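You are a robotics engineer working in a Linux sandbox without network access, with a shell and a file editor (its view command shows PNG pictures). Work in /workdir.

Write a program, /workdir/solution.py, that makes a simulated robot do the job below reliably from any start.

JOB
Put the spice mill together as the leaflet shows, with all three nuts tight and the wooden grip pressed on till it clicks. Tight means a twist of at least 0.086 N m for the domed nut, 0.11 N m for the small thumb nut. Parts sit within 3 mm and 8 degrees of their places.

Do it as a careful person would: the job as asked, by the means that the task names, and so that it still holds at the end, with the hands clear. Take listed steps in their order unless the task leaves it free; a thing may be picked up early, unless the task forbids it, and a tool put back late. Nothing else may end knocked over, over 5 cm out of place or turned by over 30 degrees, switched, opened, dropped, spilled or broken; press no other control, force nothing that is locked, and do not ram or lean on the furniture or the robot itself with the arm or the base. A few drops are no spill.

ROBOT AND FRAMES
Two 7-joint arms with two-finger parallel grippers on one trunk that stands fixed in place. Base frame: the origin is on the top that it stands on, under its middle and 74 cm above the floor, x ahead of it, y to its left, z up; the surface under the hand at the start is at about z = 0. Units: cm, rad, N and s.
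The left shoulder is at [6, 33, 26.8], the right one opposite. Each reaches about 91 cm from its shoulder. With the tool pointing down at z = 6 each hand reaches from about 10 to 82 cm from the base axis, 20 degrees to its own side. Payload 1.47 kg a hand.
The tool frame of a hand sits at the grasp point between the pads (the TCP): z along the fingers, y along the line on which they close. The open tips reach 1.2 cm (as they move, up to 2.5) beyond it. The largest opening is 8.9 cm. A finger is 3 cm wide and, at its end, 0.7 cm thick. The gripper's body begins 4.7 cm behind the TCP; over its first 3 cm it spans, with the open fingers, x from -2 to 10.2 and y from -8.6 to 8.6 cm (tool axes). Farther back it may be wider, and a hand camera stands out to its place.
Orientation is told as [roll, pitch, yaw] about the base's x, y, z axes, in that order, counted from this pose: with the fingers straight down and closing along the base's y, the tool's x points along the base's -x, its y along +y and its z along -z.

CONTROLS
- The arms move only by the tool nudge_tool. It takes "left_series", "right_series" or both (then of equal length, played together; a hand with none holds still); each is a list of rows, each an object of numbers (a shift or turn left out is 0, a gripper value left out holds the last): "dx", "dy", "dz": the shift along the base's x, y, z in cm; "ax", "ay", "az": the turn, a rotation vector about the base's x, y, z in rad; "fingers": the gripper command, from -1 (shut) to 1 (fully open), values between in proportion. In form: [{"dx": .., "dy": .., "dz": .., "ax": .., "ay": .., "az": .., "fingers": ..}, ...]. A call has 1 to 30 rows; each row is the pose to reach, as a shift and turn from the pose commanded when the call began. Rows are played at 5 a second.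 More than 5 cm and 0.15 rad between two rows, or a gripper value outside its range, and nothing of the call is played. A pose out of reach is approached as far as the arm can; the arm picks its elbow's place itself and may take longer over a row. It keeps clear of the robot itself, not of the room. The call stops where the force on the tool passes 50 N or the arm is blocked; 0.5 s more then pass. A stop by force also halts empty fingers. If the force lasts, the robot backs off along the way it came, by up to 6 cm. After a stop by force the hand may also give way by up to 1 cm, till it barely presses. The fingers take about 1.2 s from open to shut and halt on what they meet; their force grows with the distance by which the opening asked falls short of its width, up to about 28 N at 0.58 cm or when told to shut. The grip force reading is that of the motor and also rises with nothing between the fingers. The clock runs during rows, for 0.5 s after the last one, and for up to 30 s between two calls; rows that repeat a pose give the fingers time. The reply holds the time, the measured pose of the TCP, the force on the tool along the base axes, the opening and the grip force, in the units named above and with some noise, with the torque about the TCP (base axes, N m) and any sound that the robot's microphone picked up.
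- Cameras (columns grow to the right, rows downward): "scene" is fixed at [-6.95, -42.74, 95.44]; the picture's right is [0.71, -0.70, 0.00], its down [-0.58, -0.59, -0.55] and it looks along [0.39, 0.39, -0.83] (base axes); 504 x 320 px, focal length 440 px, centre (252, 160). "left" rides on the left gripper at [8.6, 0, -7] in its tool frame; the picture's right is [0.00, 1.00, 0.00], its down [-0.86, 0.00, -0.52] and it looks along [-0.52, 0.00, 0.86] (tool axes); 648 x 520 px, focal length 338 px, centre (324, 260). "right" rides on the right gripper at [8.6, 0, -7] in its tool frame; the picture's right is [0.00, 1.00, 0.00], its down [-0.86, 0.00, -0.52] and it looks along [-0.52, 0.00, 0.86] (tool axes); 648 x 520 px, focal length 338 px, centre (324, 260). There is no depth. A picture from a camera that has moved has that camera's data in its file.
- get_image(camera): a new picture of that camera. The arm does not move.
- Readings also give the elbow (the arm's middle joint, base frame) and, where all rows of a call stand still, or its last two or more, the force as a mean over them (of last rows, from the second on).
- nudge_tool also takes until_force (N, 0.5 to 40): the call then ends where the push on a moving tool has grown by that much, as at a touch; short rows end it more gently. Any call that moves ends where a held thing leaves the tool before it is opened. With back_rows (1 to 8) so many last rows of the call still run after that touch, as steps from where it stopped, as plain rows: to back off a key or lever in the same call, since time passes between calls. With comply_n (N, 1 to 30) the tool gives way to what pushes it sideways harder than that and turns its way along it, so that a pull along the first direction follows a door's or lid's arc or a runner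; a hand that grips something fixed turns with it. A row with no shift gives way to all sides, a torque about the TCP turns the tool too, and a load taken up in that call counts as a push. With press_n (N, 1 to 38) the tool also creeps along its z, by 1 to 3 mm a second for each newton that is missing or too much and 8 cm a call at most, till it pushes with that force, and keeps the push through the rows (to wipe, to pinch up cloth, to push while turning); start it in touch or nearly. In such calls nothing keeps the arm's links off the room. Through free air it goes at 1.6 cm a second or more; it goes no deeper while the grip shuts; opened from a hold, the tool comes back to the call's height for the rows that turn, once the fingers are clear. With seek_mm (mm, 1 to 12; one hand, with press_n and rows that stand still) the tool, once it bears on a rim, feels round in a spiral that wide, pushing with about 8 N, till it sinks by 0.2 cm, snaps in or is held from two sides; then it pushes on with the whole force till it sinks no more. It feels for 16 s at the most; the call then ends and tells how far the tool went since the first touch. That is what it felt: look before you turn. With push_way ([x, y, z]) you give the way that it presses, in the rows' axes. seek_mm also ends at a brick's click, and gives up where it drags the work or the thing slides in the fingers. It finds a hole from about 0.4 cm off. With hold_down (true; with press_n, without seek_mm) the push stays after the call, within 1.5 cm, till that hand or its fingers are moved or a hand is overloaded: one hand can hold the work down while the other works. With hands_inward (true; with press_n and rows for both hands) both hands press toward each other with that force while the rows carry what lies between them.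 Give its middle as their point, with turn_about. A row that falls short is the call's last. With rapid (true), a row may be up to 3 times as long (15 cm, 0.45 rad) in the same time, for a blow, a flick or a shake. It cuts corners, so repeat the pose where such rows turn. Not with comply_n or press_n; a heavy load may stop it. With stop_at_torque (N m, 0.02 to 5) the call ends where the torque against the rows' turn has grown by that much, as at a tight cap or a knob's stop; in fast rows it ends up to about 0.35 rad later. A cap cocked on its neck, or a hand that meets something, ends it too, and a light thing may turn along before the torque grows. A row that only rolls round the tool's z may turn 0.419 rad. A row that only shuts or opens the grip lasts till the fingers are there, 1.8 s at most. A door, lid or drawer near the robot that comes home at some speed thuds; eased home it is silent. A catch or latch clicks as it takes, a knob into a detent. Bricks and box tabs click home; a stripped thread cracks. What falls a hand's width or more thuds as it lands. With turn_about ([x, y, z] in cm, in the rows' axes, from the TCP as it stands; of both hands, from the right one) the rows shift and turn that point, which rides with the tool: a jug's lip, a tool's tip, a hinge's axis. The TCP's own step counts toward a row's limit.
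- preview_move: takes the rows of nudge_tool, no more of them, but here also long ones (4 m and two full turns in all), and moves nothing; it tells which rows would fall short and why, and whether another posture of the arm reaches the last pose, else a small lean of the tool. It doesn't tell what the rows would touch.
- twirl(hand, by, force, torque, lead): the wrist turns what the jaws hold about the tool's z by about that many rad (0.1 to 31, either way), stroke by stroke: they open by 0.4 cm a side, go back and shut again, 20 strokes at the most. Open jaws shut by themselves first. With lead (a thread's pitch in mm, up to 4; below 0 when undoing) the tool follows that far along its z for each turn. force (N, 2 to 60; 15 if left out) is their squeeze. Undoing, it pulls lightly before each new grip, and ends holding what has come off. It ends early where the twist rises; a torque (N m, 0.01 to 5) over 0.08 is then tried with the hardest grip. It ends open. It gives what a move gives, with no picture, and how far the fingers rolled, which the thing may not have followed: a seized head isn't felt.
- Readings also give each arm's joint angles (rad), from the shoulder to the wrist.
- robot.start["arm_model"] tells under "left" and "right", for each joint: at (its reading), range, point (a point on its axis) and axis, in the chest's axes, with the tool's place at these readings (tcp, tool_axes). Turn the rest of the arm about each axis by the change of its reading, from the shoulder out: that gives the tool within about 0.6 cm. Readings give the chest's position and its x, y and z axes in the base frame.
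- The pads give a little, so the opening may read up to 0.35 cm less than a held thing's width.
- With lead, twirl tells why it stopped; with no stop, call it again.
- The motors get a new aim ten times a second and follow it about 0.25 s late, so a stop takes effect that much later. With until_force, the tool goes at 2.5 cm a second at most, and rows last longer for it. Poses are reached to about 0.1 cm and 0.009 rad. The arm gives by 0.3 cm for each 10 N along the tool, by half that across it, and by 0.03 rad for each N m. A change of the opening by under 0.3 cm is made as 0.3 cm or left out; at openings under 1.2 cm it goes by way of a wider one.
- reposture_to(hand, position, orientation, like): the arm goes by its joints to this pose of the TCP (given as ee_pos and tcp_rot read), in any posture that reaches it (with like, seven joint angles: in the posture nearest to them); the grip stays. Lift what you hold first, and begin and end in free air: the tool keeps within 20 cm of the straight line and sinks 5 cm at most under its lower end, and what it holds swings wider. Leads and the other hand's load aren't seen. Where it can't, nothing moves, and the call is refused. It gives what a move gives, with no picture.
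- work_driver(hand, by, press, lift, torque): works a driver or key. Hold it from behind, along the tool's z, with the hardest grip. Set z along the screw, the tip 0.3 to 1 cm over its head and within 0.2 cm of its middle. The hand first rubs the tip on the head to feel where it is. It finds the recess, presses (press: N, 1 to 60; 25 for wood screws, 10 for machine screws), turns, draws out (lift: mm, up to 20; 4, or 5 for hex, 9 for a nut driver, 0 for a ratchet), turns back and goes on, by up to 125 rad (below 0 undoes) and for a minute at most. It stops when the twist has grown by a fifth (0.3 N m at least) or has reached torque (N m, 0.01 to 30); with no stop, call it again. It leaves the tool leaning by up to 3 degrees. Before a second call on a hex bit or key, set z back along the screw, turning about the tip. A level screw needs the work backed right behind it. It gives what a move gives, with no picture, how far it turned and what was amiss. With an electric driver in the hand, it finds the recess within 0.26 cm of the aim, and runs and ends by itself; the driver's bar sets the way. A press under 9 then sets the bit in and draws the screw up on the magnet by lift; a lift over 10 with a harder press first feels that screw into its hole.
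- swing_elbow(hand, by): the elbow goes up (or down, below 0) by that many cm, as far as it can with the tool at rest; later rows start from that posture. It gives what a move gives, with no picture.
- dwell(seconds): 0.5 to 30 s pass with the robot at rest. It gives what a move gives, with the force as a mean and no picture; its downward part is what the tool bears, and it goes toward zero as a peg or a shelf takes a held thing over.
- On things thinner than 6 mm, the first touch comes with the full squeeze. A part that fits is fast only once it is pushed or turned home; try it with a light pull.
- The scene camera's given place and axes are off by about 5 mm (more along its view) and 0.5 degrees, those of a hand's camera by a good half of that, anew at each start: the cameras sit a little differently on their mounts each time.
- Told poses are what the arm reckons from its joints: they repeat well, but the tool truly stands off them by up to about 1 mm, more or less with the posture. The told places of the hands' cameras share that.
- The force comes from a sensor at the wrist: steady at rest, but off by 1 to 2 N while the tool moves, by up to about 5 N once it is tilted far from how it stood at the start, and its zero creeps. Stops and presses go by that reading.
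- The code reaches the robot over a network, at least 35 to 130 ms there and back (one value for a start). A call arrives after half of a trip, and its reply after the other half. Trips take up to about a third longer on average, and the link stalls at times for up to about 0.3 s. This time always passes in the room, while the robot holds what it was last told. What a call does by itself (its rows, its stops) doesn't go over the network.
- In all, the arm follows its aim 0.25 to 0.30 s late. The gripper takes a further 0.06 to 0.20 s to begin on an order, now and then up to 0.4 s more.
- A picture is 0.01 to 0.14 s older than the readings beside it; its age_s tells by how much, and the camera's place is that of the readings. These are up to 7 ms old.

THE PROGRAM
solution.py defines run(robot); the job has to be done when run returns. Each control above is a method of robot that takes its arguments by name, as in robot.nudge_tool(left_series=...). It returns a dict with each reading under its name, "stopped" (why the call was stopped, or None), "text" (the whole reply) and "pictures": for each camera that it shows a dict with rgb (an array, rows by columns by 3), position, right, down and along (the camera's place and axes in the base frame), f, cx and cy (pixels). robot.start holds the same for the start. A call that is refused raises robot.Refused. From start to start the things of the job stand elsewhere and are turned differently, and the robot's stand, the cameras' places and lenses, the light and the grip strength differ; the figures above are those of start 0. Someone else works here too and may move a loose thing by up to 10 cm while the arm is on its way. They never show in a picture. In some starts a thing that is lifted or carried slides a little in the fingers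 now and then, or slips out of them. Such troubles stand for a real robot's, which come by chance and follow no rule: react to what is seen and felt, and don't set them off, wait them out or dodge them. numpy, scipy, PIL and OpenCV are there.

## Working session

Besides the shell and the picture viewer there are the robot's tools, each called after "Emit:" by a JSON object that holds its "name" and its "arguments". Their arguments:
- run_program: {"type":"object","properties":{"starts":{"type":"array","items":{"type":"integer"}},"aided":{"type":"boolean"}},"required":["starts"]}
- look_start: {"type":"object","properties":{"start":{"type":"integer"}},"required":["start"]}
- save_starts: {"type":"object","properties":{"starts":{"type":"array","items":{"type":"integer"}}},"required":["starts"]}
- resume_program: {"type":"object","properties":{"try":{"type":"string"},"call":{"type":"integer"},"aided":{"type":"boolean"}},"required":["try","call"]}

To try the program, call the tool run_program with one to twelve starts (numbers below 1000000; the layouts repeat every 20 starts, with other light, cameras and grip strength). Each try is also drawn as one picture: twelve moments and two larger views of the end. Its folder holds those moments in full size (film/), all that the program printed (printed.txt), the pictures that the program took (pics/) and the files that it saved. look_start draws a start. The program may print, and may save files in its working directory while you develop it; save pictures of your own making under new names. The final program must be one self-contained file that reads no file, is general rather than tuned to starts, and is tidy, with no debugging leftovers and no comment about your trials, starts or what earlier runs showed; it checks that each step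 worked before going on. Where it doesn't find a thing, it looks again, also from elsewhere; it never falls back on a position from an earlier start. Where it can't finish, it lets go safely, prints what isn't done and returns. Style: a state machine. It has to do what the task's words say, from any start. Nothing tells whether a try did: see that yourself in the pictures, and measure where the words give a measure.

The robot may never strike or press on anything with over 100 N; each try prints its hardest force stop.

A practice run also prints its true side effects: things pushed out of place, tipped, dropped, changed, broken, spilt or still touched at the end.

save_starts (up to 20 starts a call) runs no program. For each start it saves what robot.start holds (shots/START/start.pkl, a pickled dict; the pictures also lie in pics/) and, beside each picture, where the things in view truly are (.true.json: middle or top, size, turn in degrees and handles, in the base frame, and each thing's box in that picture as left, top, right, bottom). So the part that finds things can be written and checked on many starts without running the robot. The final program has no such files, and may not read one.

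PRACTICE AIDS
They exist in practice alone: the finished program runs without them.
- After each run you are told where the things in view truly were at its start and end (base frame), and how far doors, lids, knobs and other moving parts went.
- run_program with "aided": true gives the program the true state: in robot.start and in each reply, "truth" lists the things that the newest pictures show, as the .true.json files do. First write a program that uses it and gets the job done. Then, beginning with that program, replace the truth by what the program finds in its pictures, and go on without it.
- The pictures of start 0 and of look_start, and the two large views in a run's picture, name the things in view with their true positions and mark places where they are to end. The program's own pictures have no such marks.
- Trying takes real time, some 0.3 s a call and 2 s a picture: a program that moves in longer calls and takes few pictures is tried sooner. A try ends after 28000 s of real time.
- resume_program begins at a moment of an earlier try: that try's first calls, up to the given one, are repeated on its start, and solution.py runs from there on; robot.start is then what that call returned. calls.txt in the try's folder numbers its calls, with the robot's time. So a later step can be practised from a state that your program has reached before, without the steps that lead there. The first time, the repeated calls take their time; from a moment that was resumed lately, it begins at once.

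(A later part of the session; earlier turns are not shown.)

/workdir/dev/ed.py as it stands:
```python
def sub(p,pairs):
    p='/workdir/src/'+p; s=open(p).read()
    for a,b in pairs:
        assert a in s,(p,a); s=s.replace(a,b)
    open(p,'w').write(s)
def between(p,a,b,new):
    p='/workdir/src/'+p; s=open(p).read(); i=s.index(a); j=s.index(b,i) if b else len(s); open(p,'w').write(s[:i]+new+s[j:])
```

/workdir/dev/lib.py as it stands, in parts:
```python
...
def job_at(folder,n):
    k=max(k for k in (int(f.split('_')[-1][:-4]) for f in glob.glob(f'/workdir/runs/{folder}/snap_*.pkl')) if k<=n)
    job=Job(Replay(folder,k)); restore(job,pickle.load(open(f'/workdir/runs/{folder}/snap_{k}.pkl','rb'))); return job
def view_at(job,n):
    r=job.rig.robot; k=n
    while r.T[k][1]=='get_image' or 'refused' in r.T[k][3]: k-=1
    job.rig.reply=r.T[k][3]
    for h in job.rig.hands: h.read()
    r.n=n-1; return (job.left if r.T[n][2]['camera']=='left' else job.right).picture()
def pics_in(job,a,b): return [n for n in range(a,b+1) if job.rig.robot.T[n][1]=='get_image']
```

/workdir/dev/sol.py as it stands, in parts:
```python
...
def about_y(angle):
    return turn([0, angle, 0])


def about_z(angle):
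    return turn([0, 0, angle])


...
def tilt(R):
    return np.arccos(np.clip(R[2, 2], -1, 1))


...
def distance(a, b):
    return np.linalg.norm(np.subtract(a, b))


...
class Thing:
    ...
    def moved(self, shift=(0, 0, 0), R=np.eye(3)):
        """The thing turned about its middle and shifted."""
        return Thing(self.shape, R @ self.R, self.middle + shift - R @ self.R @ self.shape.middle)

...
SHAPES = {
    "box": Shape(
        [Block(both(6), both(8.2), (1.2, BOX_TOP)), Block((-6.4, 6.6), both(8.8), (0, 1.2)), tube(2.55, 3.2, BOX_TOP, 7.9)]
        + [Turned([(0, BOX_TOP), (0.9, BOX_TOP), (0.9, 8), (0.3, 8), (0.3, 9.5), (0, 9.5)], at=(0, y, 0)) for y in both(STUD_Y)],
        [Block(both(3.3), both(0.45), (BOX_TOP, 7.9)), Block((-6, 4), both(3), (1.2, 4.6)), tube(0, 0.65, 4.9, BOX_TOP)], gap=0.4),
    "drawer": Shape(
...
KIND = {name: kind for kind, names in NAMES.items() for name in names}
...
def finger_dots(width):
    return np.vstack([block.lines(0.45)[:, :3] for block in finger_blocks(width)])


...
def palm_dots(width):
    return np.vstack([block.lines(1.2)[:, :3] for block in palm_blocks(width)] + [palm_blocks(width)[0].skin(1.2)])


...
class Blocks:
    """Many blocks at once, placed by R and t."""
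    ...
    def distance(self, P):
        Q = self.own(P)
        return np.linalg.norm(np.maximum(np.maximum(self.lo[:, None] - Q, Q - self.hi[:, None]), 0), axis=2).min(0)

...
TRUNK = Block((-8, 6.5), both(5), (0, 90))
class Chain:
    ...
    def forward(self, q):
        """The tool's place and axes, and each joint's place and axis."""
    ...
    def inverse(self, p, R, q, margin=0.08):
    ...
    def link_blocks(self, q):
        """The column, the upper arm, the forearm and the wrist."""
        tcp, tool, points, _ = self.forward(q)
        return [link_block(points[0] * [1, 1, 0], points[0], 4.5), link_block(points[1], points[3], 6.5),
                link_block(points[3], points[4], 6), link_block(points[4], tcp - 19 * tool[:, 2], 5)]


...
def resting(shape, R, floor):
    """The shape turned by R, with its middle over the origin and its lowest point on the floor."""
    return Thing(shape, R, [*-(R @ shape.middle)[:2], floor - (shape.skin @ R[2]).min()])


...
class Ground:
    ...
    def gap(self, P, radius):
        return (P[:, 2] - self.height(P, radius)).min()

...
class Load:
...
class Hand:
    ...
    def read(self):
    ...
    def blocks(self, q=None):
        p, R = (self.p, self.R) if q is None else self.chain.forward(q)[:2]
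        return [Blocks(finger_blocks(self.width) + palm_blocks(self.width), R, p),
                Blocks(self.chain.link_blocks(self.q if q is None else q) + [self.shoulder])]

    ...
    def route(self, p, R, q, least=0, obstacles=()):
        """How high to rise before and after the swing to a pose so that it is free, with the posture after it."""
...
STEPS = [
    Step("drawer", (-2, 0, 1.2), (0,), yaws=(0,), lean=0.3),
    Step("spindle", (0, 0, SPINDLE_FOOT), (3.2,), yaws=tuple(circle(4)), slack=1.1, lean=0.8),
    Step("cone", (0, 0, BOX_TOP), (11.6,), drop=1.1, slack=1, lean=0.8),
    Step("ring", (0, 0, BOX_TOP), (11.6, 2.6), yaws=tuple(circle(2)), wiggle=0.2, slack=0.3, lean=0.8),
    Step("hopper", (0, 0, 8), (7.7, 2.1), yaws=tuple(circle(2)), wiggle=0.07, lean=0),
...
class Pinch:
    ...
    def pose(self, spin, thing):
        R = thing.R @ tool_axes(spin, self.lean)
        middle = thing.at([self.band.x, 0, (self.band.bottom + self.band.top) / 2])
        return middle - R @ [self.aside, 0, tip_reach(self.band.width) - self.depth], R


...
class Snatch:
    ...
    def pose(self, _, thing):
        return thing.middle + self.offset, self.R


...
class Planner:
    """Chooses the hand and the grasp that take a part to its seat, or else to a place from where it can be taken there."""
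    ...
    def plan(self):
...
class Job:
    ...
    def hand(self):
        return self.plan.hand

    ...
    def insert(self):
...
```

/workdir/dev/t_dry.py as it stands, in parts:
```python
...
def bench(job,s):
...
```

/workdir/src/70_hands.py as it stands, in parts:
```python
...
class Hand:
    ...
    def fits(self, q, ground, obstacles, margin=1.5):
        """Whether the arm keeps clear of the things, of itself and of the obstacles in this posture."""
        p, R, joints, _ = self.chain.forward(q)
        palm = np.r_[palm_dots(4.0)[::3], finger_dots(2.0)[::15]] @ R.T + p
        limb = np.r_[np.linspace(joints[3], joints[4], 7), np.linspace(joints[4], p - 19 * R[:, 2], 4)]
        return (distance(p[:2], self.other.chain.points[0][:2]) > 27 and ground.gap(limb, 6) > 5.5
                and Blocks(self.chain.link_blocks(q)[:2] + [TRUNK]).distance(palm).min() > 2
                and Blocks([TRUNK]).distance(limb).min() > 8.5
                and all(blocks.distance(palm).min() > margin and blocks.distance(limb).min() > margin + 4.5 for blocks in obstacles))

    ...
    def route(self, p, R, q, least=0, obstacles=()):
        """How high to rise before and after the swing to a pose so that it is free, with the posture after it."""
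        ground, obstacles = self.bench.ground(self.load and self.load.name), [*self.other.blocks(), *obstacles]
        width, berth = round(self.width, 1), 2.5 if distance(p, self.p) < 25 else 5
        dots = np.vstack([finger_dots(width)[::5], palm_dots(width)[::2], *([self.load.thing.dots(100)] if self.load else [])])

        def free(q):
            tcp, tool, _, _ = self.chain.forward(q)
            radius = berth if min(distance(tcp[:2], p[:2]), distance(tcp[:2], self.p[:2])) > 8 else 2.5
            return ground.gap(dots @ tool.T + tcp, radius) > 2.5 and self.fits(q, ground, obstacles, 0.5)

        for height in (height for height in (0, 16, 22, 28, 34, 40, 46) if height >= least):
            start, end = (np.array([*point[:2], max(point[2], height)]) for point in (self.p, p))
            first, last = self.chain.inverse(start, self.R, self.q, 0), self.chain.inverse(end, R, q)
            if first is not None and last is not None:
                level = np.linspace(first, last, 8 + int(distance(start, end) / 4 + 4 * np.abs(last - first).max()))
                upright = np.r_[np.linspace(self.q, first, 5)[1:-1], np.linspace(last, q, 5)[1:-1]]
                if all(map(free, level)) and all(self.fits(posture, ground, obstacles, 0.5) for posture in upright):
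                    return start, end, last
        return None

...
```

```bash
cd /workdir && cat > dev/t_routes2.py <<'E'
from lib import *
def cases():
    for c in pickle.load(open('routes.pkl','rb')):
        job=job_at(c['folder'],c['n']); job.rig.reply=c['reply']
        for k,(kind,R,t) in c['things'].items(): job.things[k]=Thing(SHAPES[kind],R,t)
        h=job.left if c['side']=='left' else job.right
        n,w,R,t=c['load']; th=Thing(SHAPES[KIND[n]],R,t); h.load=Load(n,w,th,th)
        for x in job.rig.hands: x.read()
        yield c,job,h
if __name__=='__main__':
  for c,job,h in cases():
    p,R,q=c['p'],c['R'],c['q']
    t0=time.time(); r=h.route(p,R,q); t0=time.time()-t0
    print(c['folder'],c['n'],h.side,h.load.name,h.p.round(),'->',p.round(),'turn',(q-h.q).round(1),'route',r and [x.round() for x in r[:-1]],f'{t0:.1f}s')
    if 'why' in sys.argv:
        ground=job.bench.ground(h.load.name); obstacles=h.other.blocks(); width=round(h.width,1); berth=2.5 if distance(p,h.p)<25 else 5
        dots=np.vstack([finger_dots(width)[::5],palm_dots(width)[::2],h.load.thing.dots(100)])
        for height in (16,28):
            start,end=(np.array([*pt[:2],max(pt[2],height)]) for pt in (h.p,p))
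            first,last=h.chain.inverse(start,h.R,h.q,0),h.chain.inverse(end,R,q)
            if first is None or last is None: print('   ',height,'no ik',first is None,last is None); continue
            why=[]
            for qq in np.linspace(first,last,12):
                tcp,tool,joints,_=h.chain.forward(qq)
                palm=np.r_[palm_dots(4.0)[::3],finger_dots(2.0)[::15]]@tool.T+tcp
                limb=np.r_[np.linspace(joints[3],joints[4],7),np.linspace(joints[4],tcp-19*tool[:,2],4)]
                radius=berth if min(distance(tcp[:2],p[:2]),distance(tcp[:2],h.p[:2]))>8 else 2.5
                w=''
                w+='g'*int(ground.gap(dots@tool.T+tcp,radius)<=2.5)+'o'*int(distance(tcp[:2],h.other.chain.points[0][:2])<=27)+'l'*int(ground.gap(limb,6)<=5.5)
                w+='s'*int(Blocks(h.chain.link_blocks(qq)[:2]).distance(palm).min()<=2)+'t'*int(Blocks([TRUNK]).distance(palm).min()<=2)+'L'*int(Blocks([TRUNK]).distance(limb).min()<=8.5)
                why.append(w or '.')
            print('   ',height,' '.join(why))
E
cd dev && export OMP_NUM_THREADS=1 OPENBLAS_NUM_THREADS=1; python t_routes2.py why 2>&1 | cut -c1-220
```

```text
038_start155 346 right right thumb nut [ 11. -14.   7.] -> [21.  5.  8.] turn [ 0.   0.7  0.  -0.7 -0.3  0.  -0.5] route None 0.0s
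    16 . t t . . . . . . . . L
    28 . t t . . . . . . L L L
038_start152 459 right left thumb nut [ 16. -27.   7.] -> [17. -1.  8.] turn [ 0.2  0.9  0.6 -0.8 -0.4  0.   0.1] route None 0.1s
    16 . . . . . . . . g . . L
    28 s . . . . . . . . L L L
038_start153 270 right right thumb nut [ 25. -38.   7.] -> [17. -3.  8.] turn [ 0.9  0.5  0.7 -0.4 -0.4  0.   0. ] route None 0.1s
    16 . . . . . . . g g g . L
    28 . . . . . . . . . . . L
038_start153 305 left right thumb nut [17. -4.  7.] -> [36. -5. 24.] turn [-0.3  0.1 -0.1 -0.4  0.   0.3 -1.3] route None 0.0s
    16 L L . . . . . . . . . .
    28 L L . . . . . . . . . .
038_start159 301 right right thumb nut [ 13. -16.   7.] -> [ 39. -25.  10.] turn [-1.   0.5 -0.1 -0.6  0.1  0.   0.2] route None 0.0s
    16 L . . . . . . . . . . .
    28 L . . . . . . . . . . .
038_start166 281 right right thumb nut [ 19. -14.   8.] -> [21.  5.  8.] turn [ 0.3  0.6 -0.  -0.6 -0.1  0.  -0.1] route None 0.1s
    16 . . . . . . . . . . . L
    28 . . . . . . . . . . . L
038_start156 41 left drawer [19. 26.  7.] -> [17.  6.  8.] turn [ 0.3  0.7  0.6 -0.5 -0.4 -0.2 -0.4] route None 0.1s
    16 . . . . . . . . . . L L
    28 . . . . . . . . . . L L
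038_start154 364 right left thumb nut [ 15. -22.   7.] -> [ 23. -22.   9.] turn [ 0.2  0.6  0.  -0.3 -0.4  0.1  3. ] route [array([ 15., -22.,   7.]), array([ 23., -22.,   9.])] 0.0s
    16 . . . . . . . . . . . .
    28 . . . . . . . . . . . .
038_start158 752 right domed nut [ 42. -51.   7.] -> [23. -2.  8.] turn [ 1.5 -0.   0.1  0.2 -0.  -0.1 -0. ] route [array([ 42., -51.,  28.]), array([23., -2., 28.])] 0.1s
    16 . . . g g g g g g . . .
    28 . . . . . . . . . . . .
038_start160 620 right domed nut [ 47. -16.   7.] -> [22. -4.  8.] turn [ 0.7 -0.3 -0.1  0.7  0.2 -0.6 -2.6] route [array([ 47., -16.,  28.]), array([22., -4., 28.])] 0.1s
    16 g . . g g g g g . . . .
    28 . . . . . . . . . . . .
038_start152 285 left hopper [23. 37. 10.] -> [19.  2. 11.] turn [ 1.4  0.6 -0.  -0.5  0.1 -0.2  0.2] route [array([23., 37., 28.]), array([19.,  2., 28.])] 0.1s
    16 . . . . . . g g g g g .
    28 . . . . . . . . . . . .
038_start159 773 right grip [ 22. -12.   7.] -> [36. -5. 25.] turn [ 0.6  0.5 -1.5 -0.8  0.9  0.8 -1.9] route None 0.0s
    16 L L . . . . . . . . . .
    28 L L . . . . . . . . . .
038_start160 759 left grip [22. -5.  7.] -> [37. -6. 25.] turn [ 0.  -0.1  0.3 -0.1 -1.3  0.2  1.4] route None 0.1s
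    16 . . . . . . . g g g g .
    28 . . . . . . . . . . . L
038_start162 693 right grip [ 52. -16.   6.] -> [34.  3. 25.] turn [ 0.8  0.2  0.3 -0.6 -1.7  1.1  4.6] route [array([ 52., -16.,  34.]), array([34.,  3., 34.])] 0.1s
    16 . . . . g g g g g g g .
    28 . . . . . . g . . . . .
038_start158 458 right left thumb nut [ 32. -39.   7.] -> [24. -3.  9.] turn [ 1.3  0.1 -0.4  0.1  1.3 -0.4 -2.2] route [array([ 32., -39.,  28.]), array([24., -3., 28.])] 0.1s
    16 . . . g g g g g g . . .
    28 . . . . . . . . . . . .
```

```bash
cd /workdir && python - <<'E'
import sys; sys.path.insert(0,'dev')
from ed import *
sub('70_hands.py',[("""        return (distance(p[:2], self.other.chain.points[0][:2]) > 27 and ground.gap(limb, 6) > 5.5
                and Blocks(self.chain.link_blocks(q)[:2] + [TRUNK]).distance(palm).min() > 2
                and Blocks([TRUNK]).distance(limb).min() > 8.5
""","""        return (distance(p[:2], self.other.chain.points[0][:2]) > 27 and ground.gap(limb, 6) > 5.5
                and Blocks(self.chain.link_blocks(q)[:2] + [TRUNK]).distance(palm).min() > min(1.5 * margin, 2)
                and Blocks([TRUNK]).distance(limb).min() > min(6 + 2 * margin, 8.5)
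"""),
("for height in (height for height in (0, 16, 22, 28, 34, 40, 46) if height >= least):","for height in (height for height in (0, 10, 13, 16, 19, 22, 25, 28, 31, 34, 40, 46) if height >= least):")])
E
cd dev && export OMP_NUM_THREADS=1 OPENBLAS_NUM_THREADS=1; python t_routes2.py 2>&1 | sed 's/array//g; s/turn \[.*\] route//' | cut -c1-220
```

```text
038_start155 346 right right thumb nut [ 11. -14.   7.] -> [21.  5.  8.]  [([ 11., -14.,   7.]), ([21.,  5.,  8.])] 0.0s
038_start152 459 right left thumb nut [ 16. -27.   7.] -> [17. -1.  8.]  [([ 16., -27.,  19.]), ([17., -1., 19.])] 0.1s
038_start153 270 right right thumb nut [ 25. -38.   7.] -> [17. -3.  8.]  None 0.2s
038_start153 305 left right thumb nut [17. -4.  7.] -> [36. -5. 24.]  [([17., -4., 10.]), ([36., -5., 24.])] 0.0s
038_start159 301 right right thumb nut [ 13. -16.   7.] -> [ 39. -25.  10.]  [([ 13., -16.,  16.]), ([ 39., -25.,  16.])] 0.1s
038_start166 281 right right thumb nut [ 19. -14.   8.] -> [21.  5.  8.]  [([ 19., -14.,  10.]), ([21.,  5., 10.])] 0.0s
038_start156 41 left drawer [19. 26.  7.] -> [17.  6.  8.]  None 0.2s
038_start154 364 right left thumb nut [ 15. -22.   7.] -> [ 23. -22.   9.]  [([ 15., -22.,   7.]), ([ 23., -22.,   9.])] 0.0s
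038_start158 752 right domed nut [ 42. -51.   7.] -> [23. -2.  8.]  [([ 42., -51.,  25.]), ([23., -2., 25.])] 0.1s
038_start160 620 right domed nut [ 47. -16.   7.] -> [22. -4.  8.]  [([ 47., -16.,  25.]), ([22., -4., 25.])] 0.1s
038_start152 285 left hopper [23. 37. 10.] -> [19.  2. 11.]  [([23., 37., 28.]), ([19.,  2., 28.])] 0.1s
038_start159 773 right grip [ 22. -12.   7.] -> [36. -5. 25.]  None 0.0s
038_start160 759 left grip [22. -5.  7.] -> [37. -6. 25.]  [([22., -5., 28.]), ([37., -6., 28.])] 0.1s
038_start162 693 right grip [ 52. -16.   6.] -> [34.  3. 25.]  [([ 52., -16.,  31.]), ([34.,  3., 31.])] 0.1s
038_start158 458 right left thumb nut [ 32. -39.   7.] -> [24. -3.  9.]  [([ 32., -39.,  28.]), ([24., -3., 28.])] 0.1s
```

```bash
cd /workdir && python - <<'E'
import sys; sys.path.insert(0,'dev')
from ed import *
sub('70_hands.py',[("min(6 + 2 * margin, 8.5)","min(5 + 2.4 * margin, 8.5)"),
("for height in (height for height in (0, 10, 13, 16, 19, 22, 25, 28, 31, 34, 40, 46) if height >= least):",
 "heights = 0, *(range(10, 47, 3) if self.load else range(16, 47, 6))  # a part is carried as low as it can be\n        for height in (height for height in heights if height >= least):")])
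E
cd dev && export OMP_NUM_THREADS=1 OPENBLAS_NUM_THREADS=1; python t_routes2.py 2>&1 | sed 's/array//g; s/turn \[.*\] route//' | cut -c1-220; grep -h "robot's body\|refused" ../runs/03[348]*/log.txt | cut -c1-250 | head -20
```

```text
038_start155 346 right right thumb nut [ 11. -14.   7.] -> [21.  5.  8.]  [([ 11., -14.,   7.]), ([21.,  5.,  8.])] 0.0s
038_start152 459 right left thumb nut [ 16. -27.   7.] -> [17. -1.  8.]  [([ 16., -27.,  19.]), ([17., -1., 19.])] 0.1s
038_start153 270 right right thumb nut [ 25. -38.   7.] -> [17. -3.  8.]  [([ 25., -38.,  46.]), ([17., -3., 46.])] 0.2s
038_start153 305 left right thumb nut [17. -4.  7.] -> [36. -5. 24.]  [([17., -4., 10.]), ([36., -5., 24.])] 0.0s
038_start159 301 right right thumb nut [ 13. -16.   7.] -> [ 39. -25.  10.]  [([ 13., -16.,  16.]), ([ 39., -25.,  16.])] 0.1s
038_start166 281 right right thumb nut [ 19. -14.   8.] -> [21.  5.  8.]  [([ 19., -14.,  10.]), ([21.,  5., 10.])] 0.0s
038_start156 41 left drawer [19. 26.  7.] -> [17.  6.  8.]  [([19., 26., 13.]), ([17.,  6., 13.])] 0.0s
038_start154 364 right left thumb nut [ 15. -22.   7.] -> [ 23. -22.   9.]  [([ 15., -22.,   7.]), ([ 23., -22.,   9.])] 0.0s
038_start158 752 right domed nut [ 42. -51.   7.] -> [23. -2.  8.]  [([ 42., -51.,  25.]), ([23., -2., 25.])] 0.1s
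038_start160 620 right domed nut [ 47. -16.   7.] -> [22. -4.  8.]  [([ 47., -16.,  25.]), ([22., -4., 25.])] 0.1s
038_start152 285 left hopper [23. 37. 10.] -> [19.  2. 11.]  [([23., 37., 28.]), ([19.,  2., 28.])] 0.1s
038_start159 773 right grip [ 22. -12.   7.] -> [36. -5. 25.]  None 0.0s
038_start160 759 left grip [22. -5.  7.] -> [37. -6. 25.]  [([22., -5., 28.]), ([37., -6., 28.])] 0.1s
038_start162 693 right grip [ 52. -16.   6.] -> [34.  3. 25.]  [([ 52., -16.,  31.]), ([34.,  3., 31.])] 0.1s
038_start158 458 right left thumb nut [ 32. -39.   7.] -> [24. -3.  9.]  [([ 32., -39.,  28.]), ([24., -3., 28.])] 0.1s
  => TROUBLE refused: it found no way there; nothing moved cpu 0.1 right thumb nut at [24.24 -9.91  1.04] tilt 64 yaw -141 | err [ 0.14 -0.11  0.04] tilt 67 yaw 212
  => TROUBLE refused: it found no way there; nothing moved cpu 0.1 left thumb nut at [ 14.43 -23.58  25.74] tilt 179 yaw 98 | err [-7.000e-02  2.000e-02  2.474e+01] tilt 180 yaw 225
  => TROUBLE refused: it found no way there; nothing moved cpu 0.1 right thumb nut at [19.61  5.68 20.82] tilt 4 yaw 44
  => TROUBLE refused: it found no way there; nothing moved cpu 0.1 left thumb nut at [ 14.45 -23.67  25.75] tilt 179 yaw 81
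```

```bash
cd /workdir && sed -i 's/range(10, 47, 3) if self.load/range(10, 41, 3) if self.load/' src/70_hands.py && cat > dev/t_155.py <<'E'
from lib import *
job=job_at('038_start155',354)
views=[view_at(job,n) for n in pics_in(job,354,361)]
job.step=STEPS[5]
for xy in [(-0.5,-7.65),(-2,-10),(3,-8),(8,-3),(9,3),(-2,-14),(-2,-24),(5,-24),(-1,-42)]:
  for R in [about_z(0.1)@about_y(1.17), np.eye(3)]:
    job.things['right thumb nut']=resting(SHAPES['thumb nut'],R,0).moved([*xy,0])
    t0=time.time(); pl=Planner(job.rig,job.step,[]).plan()
    print(xy,round(tilt(R),1),pl and (pl.hand.side,type(pl.pinch).__name__,round(pl.cost,1),pl.pinch.pose(pl.spin,job.part)[1][:,2]),round(time.time()-t0,1))
E
cd dev && OMP_NUM_THREADS=1 python t_155.py
```

```text
(-0.5, -7.65) 1.2 None 3.3
(-0.5, -7.65) 0.0 None 3.8
(-2, -10) 1.2 ('right', 'Snatch', np.float64(5.1), array([ 0.46,  0.46, -0.76])) 2.9
(-2, -10) 0.0 ('right', 'Pinch', np.float64(2.0), array([ 0.39,  0.39, -0.83])) 2.4
(3, -8) 1.2 None 2.5
(3, -8) 0.0 None 3.9
(8, -3) 1.2 None 2.4
(8, -3) 0.0 None 3.7
(9, 3) 1.2 ('right', 'Pinch', np.float64(2.6), array([-0.74,  0.12, -0.67])) 0.5
(9, 3) 0.0 None 3.6
(-2, -14) 1.2 ('right', 'Pinch', np.float64(4.1), array([-0.74,  0.12, -0.67])) 0.6
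(-2, -14) 0.0 ('right', 'Pinch', np.float64(1.3), array([ 0.37,  0.1 , -0.92])) 3.0
(-2, -24) 1.2 ('right', 'Pinch', np.float64(2.4), array([ 0.4 , -0.22, -0.89])) 4.4
(-2, -24) 0.0 ('right', 'Pinch', np.float64(1.4), array([ 0.39, -0.39, -0.83])) 4.2
(5, -24) 1.2 ('right', 'Snatch', np.float64(4.0), array([-0.32, -0.56, -0.76])) 4.7
(5, -24) 0.0 ('right', 'Pinch', np.float64(1.6), array([ 0.28, -0.48, -0.83])) 4.6
(-1, -42) 1.2 ('right', 'Pinch', np.float64(2.2), array([ 0.56,  0.06, -0.83])) 4.8
(-1, -42) 0.0 ('right', 'Pinch', np.float64(1.4), array([ 0.39,  0.39, -0.83])) 5.9
```

```bash
cd /workdir && cat src/10_shapes.py | sed -n 150,270p; cat src/debug.py | sed -n 60,141p
```

```text
    def holds(self, P):
        between = (P > self.lo) & (P < self.hi)
        return between[..., 0] & between[..., 1] & between[..., 2]

    def own_lines(self, gap):
        rows = []
        for i, j, k in ((0, 1, 2), (1, 2, 0), (2, 0, 1)):
            places, length = middles(self.lo[k], self.hi[k], gap)
            for a, sign_a in ((self.lo[i], -1), (self.hi[i], 1)):
                for b, sign_b in ((self.lo[j], -1), (self.hi[j], 1)):
                    E = np.zeros((len(places), 13))
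                    E[:, [i, j, 3 + k, 6 + i, 9 + j, 12]] = a, b, 1, sign_a, sign_b, length
                    E[:, k] = places
                    rows.append(E)
        return np.vstack(rows)

    def own_skin(self, gap):
        axes = [np.linspace(a, b, int(np.ceil((b - a) / gap)) + 1) for a, b in zip(self.lo, self.hi)]
        P = np.stack(np.meshgrid(*axes), -1).reshape(-1, 3)
        return P[~self.holds(P)]


class Shape:
    """A union of solids less some cuts, with the edges that a camera can see of it."""

    def __init__(self, solids, cuts=(), gap=0.25, rounding=0.0):
        self.solids, self.cuts, self.rounding = solids, cuts, rounding
        self.skin = np.vstack([s.skin(0.25) for s in solids])
        self.lo, self.hi = self.skin.min(0), self.skin.max(0)
        self.middle = (self.lo + self.hi) / 2
        self.radius = np.linalg.norm(self.skin - self.middle, axis=1).max()
        self.steps = np.cumsum(np.linspace(0.05, min(0.12 * self.radius, 0.8), 24))
        E = np.vstack([s.lines(gap) for s in (*solids, *cuts)])
        P, A, B = E[:, :3], E[:, 6:9], E[:, 9:12]
        bend = (A * B).sum(1, keepdims=True)
        sharp = bend[:, 0] < 0.72
        signs = np.array([[-1, -1], [-1, 1], [1, -1], [1, 1]])
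        across = np.stack([A - bend * B, B - bend * A], 1) / np.maximum(1 - bend ** 2, 0.4)[:, None]
        filled = self.inside(P[:, None] + 0.05 * signs @ across)
        hollow = sharp & (filled.sum(1) == 3)
        flip = np.where(hollow[:, None], signs[filled.argmin(1)], -signs[filled.argmax(1)])
        A[sharp] *= flip[sharp, :1]
        B[sharp] *= flip[sharp, 1:]
        out = unit(A + B)
        real = np.where(sharp, filled.sum(1) % 2 == 1, self.inside(P - 0.06 * out) & ~self.inside(P + 0.06 * out))
        self.E, self.out, self.sharp, self.hollow = E[real], out[real], sharp[real], hollow[real]
        self.levels = (P * A).sum(1)[real], (P * B).sum(1)[real]

    def inside(self, P):
        hit = np.zeros(P.shape[:-1], bool)
        for solid in self.solids:
            hit |= solid.inside(P)
        for cut in self.cuts:
            hit &= ~cut.inside(P)
        return hit

    def edges(self, eye):
        """Point, direction, outward direction and length of each edge in sight, and whether it is a contour."""
        a, b = self.E[:, 6:9] @ eye > self.levels[0], self.E[:, 9:12] @ eye > self.levels[1]
        k = np.flatnonzero(np.where(self.hollow, a & b, np.where(self.sharp, a | b, a != b)))
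        P = self.E[k, :3] + 0.04 * self.out[k]
        k = k[~self.inside(P[:, None] + unit(eye - P)[:, None] * self.steps[:, None]).any(1)]
        E, out, contour = self.E[k], self.out[k], (a != b)[k]
        side = unit(np.cross(E[:, 3:6], eye - E[:, :3]))
        bulge = np.where(contour[:, None], side * np.sign((side * out).sum(1, keepdims=True)), out)
        inset = bulge - (E[:, 6:9] + E[:, 9:12]) / (1 + (E[:, 6:9] * E[:, 9:12]).sum(1, keepdims=True))
        return E[:, :3] + self.rounding * inset * (self.sharp & ~self.hollow)[k, None], E[:, 3:6], out, E[:, 12], contour


def tube(inner, outer, bottom, top, **pose):
    return Turned([(inner, bottom), (outer, bottom), (outer, top), (inner, top)], **pose)


def both(half):
    return -half, half


class Thing:
    def __init__(self, shape, R, t):
        self.shape, self.R, self.t = shape, R, np.array(t, float)

    @property
    def middle(self):
        return self.at(self.shape.middle)

    @property
    def skin(self):
        return self.at(self.shape.skin)

    def dots(self, count):
        return self.at(self.shape.skin[::len(self.shape.skin) // count + 1])

    def at(self, P):
        return np.asarray(P) @ self.R.T + self.t

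    def own(self, P):
        return (P - self.t) @ self.R

    def moved(self, shift=(0, 0, 0), R=np.eye(3)):
        """The thing turned about its middle and shifted."""
        return Thing(self.shape, R @ self.R, self.middle + shift - R @ self.R @ self.shape.middle)

    def placed(self, R, t):
        """The thing, so far given in a frame that stands at R and t, in the base frame."""
        return Thing(self.shape, R @ self.R, R @ self.t + t)

    def within(self, R, t):
        return Thing(self.shape, R.T @ self.R, (self.t - t) @ R)

    def hides(self, P, eye):
        Q = self.own(P)
        ray = unit(self.own(eye) - Q)
        enter, leave = crossing(Q, ray, self.shape.lo, self.shape.hi)
        near = np.maximum(enter, 0.15) < np.minimum(leave, distance(eye, P[0]))
        if near.any():
            reach = np.linspace(np.maximum(enter[near], 0.15), leave[near], 22, axis=1)[:, 1:-1]
            near[near] = self.shape.inside(Q[near, None] + ray[near, None] * reach[..., None]).any(1)
        return near



    def __getattr__(self, control):
        def call(**a):
            self.n += 1
            try:
                r = getattr(self.robot, control)(**a)
            except self.robot.Refused as e:
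                self.keep(control, a, {'refused': str(e)})
                self.say(f'    {self.n} {control} REFUSED {e}')
                raise
            self.keep(control, a, r)
            if control == 'get_image':
                self.say(f"    {self.n} pic {a['camera']}")
            else:
                s = a.get('hand') or ('left' if 'left_series' in a else 'right')
                rows = a.get(s + '_series', [])
                o = ' '.join(f'{k}={v:.2g}' for k, v in a.items() if isinstance(v, (int, float)))
                f = lambda k, n=2: ','.join(f'{x:.{n}f}' for x in r[f'{s}_{k}'])
                self.say(f"    {self.n} {s[0]} {len(rows) or control} {o} p {f('ee_pos')} r {f('tcp_rot')} w {r[s + '_grip_width']:.2f} F {f('ft_force', 1)} Tz {r[s + '_ft_torque'][2]:.3f}"
                         + (f" STOP {r['stopped'][:60]}" if r['stopped'] else '') + (f" HEARD {r['heard']}" if r.get('heard') else ''))
            return r
        return call


def compare(job, truth, name):
    thing = job.things.get(name)
    found = [t for t in truth if TRUE.get(t['name']) == KIND.get(name, name)]
    if thing is None:
        return f'{name}: unknown'
    text = f"{name} at {np.round(thing.middle, 2)} tilt {np.degrees(tilt(thing.R)):.0f} yaw {np.degrees(heading(thing.R)):.0f}"
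    if found:
        t = min(found, key=lambda t: distance(t['centre'], thing.middle))
        text += f" | err {np.round(thing.middle - t['centre'], 2)} tilt {t['tilt']} yaw {t['yaw'] + 90:.0f}"
    return text


def instrument(job, rec):
    def wrapped(f, name):
        def g():
            if name == 'NEXT_PART':
                pickle.dump(snapshot(job), open(f'snap_{rec.n}.pkl', 'wb'))
                if STOP_AFTER in job.bench.fitted:
                    return State.FINISH
            t0, result = time.process_time(), 'TROUBLE'
            rec.say(f"[{rec.n} {rec.clock:.0f}s] {name} {job.step.name if job.step else ''}")
            try:
                result = f()
                return result
            except Trouble as e:
                result = f'TROUBLE {e}'
                raise
            finally:
                text = f"  => {getattr(result, 'name', result)} cpu {time.process_time() - t0:.1f}"
                if name == 'CHOOSE' and job.plan:
                    p = job.plan
                    text += f" {p.hand.side} seat {p.to_seat} cost {p.cost:.1f} x {p.pinch.band.x} {'lean %.2f aside %s depth %s' % (p.pinch.lean, p.pinch.aside, p.pinch.depth) if isinstance(p.pinch, Pinch) else 'SNATCH'} open {p.opening:.1f} drop {p.goal.drop:.2f}"
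                elif name == 'SURVEY':
                    text += ''.join('\n     ' + compare(job, rec.truth, n) for n in ('box', *KIND))
                elif name != 'NEXT_PART':
                    text += ' ' + compare(job, rec.truth, job.step.name if job.step else 'box')
                rec.say(text)
        return g
    for state in State:
        if state is not State.FINISH:
            setattr(job, state.name.lower(), wrapped(getattr(job, state.name.lower()), state.name))


def run(robot):
    if RESUME:
        folder, n = RESUME
        rec = Recorder(robot, n, pickle.load(open('/workdir/shots/0/start.pkl', 'rb')))
    else:
        rec = Recorder(robot)
    job = Job(rec)
    instrument(job, rec)
    try:
        if RESUME:
            restore(job, pickle.load(open(f'/workdir/runs/{folder}/snap_{n}.pkl', 'rb')))
        job.run(State.NEXT_PART if RESUME else State.SURVEY)
    except Exception:
        rec.say(traceback.format_exc())
        print(traceback.format_exc()[-600:])
```

```bash
cd /workdir && cat > dev/t_157.py <<'E'
from lib import *
job=job_at('038_start157',572)
views=[view_at(job,n) for n in pics_in(job,564,576)]
W=np.vstack([np.hstack([v.rgb for v in views[k:k+3]]) for k in (0,3)])
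cv2.imwrite('../m1.png',cv2.resize(W[:,:,::-1],None,fx=0.75,fy=0.75,interpolation=cv2.INTER_AREA))
E
cd dev && OMP_NUM_THREADS=1 python t_157.py
```

```text
(no output)
```

View /workdir/m1.png

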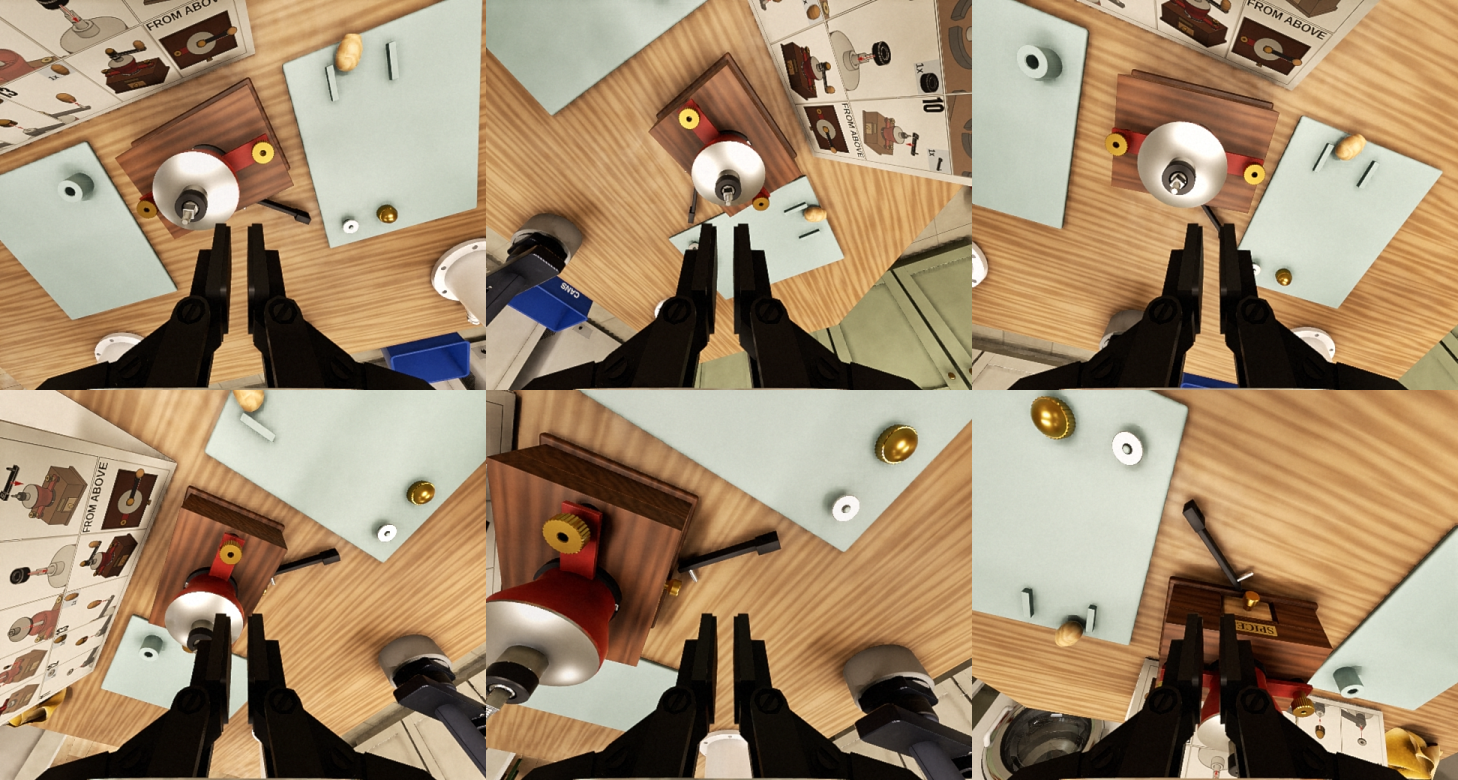

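```bash
cd /workdir && grep -n "def swing\|def turn\|def about_\|def tilt\|def heading" -A5 src/10_shapes.py | head -60; cat dev/ed.py; sed -n 1,58p src/debug.py
```

```text
22:def turn(vector):
23-    return cv2.Rodrigues(np.asarray(vector, float))[0]
24-
25-
26:def turn_vector(R):
27-    return cv2.Rodrigues(np.asarray(R, float))[0].ravel()
28-
29-
30:def about_y(angle):
31-    return turn([0, angle, 0])
32-
33-
34:def about_z(angle):
35-    return turn([0, 0, angle])
36-
37-
38-def wrap(angle, period=2 * np.pi):
39-    return (angle + period / 2) % period - period / 2
--
42:def heading(R):
43-    return np.arctan2(R[1, 0], R[0, 0])
44-
45-
46:def tilt(R):
47-    return np.arccos(np.clip(R[2, 2], -1, 1))
48-
49-
50:def swing(a, b):
51-    """The shortest rotation that takes direction a to direction b."""
52-    axis = np.cross(a, b)
53-    return turn(unit(axis) * np.arctan2(np.linalg.norm(axis), np.dot(a, b)))
54-
55-
def sub(p,pairs):
    p='/workdir/src/'+p; s=open(p).read()
    for a,b in pairs:
        assert a in s,(p,a); s=s.replace(a,b)
    open(p,'w').write(s)
def between(p,a,b,new):
    p='/workdir/src/'+p; s=open(p).read(); i=s.index(a); j=s.index(b,i) if b else len(s); open(p,'w').write(s[:i]+new+s[j:])
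# ================================================================ development harness
import os, pickle, time, traceback

cv2.setNumThreads(1)
RESUME = None
STOP_AFTER = None
TRUE = {'spice mill box': 'box', 'spice drawer': 'drawer', 'mill spindle': 'spindle', 'cone burr': 'cone', 'ring burr': 'ring',
        'red hopper': 'hopper', 'hopper cover': 'cover', 'spacer collar': 'collar', 'iron crank': 'crank', 'crank washer': 'washer',
        'small thumb nut': 'thumb nut', 'domed nut': 'domed nut', 'wooden crank grip': 'grip'}
SHAPE_NAME = {id(shape): name for name, shape in SHAPES.items()}


def pack(t):
    return SHAPE_NAME.get(id(t.shape)) or t.shape.solids[0].hi, t.R, t.t


def unpack(p):
    shape = SHAPES[p[0]] if isinstance(p[0], str) else Shape([Block(both(p[0][0]), both(p[0][1]), (0, p[0][2]))], gap=5)
    return Thing(shape, p[1], p[2])


def snapshot(job):
    b = job.bench
    return dict(things={n: pack(t) for n, t in b.things.items()}, boards=[pack(t) for t in b.boards], fitted=list(b.fitted),
                woods=b.woods, mistaken=[pack(t) for t in b.mistaken], mounts=[h.mount for h in job.rig.hands], offsets=[list(h.offsets) for h in job.rig.hands],
                reply={k: v for k, v in job.rig.reply.items() if k != 'pictures'})


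def restore(job, s):
    b = job.bench
    b.things.clear()
    b.things.update({n: unpack(p) for n, p in s['things'].items()})
    b.boards, b.fitted, b.woods, b.mistaken = [unpack(p) for p in s['boards']], list(s['fitted']), s['woods'], [unpack(p) for p in s['mistaken']]
    job.rig.reply = s['reply']
    for h, m in zip(job.rig.hands, s['mounts']):
        h.mount = m
        h.offsets = list(s['offsets'][h.side == 'right']) if 'offsets' in s else [np.zeros(3)] * 999
        h.read()


class Recorder:
    def __init__(self, robot, n=0, start=None):
        self.robot, self.n, self.Refused, self.truth, self.clock = robot, n, robot.Refused, [], 0
        self.start = {**(start or {}), **robot.start, 'pictures': (start or robot.start)['pictures']}
        self.tape, self.log = open('tape.pkl', 'wb'), open('log.txt', 'w')
        self.keep('start', {}, self.start)

    def say(self, text):
        self.log.write(text + '\n')
        self.log.flush()

    def keep(self, control, arguments, reply):
        r = {k: v for k, v in reply.items() if k != 'pictures'}
        r['pictures'] = {s: {k: v for k, v in p.items() if k != 'rgb'} for s, p in reply.get('pictures', {}).items()}
        pickle.dump((self.n, control, arguments, r), self.tape)
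        self.tape.flush()
        if control == 'get_image' and reply.get('truth'):
            self.truth = reply['truth']
```

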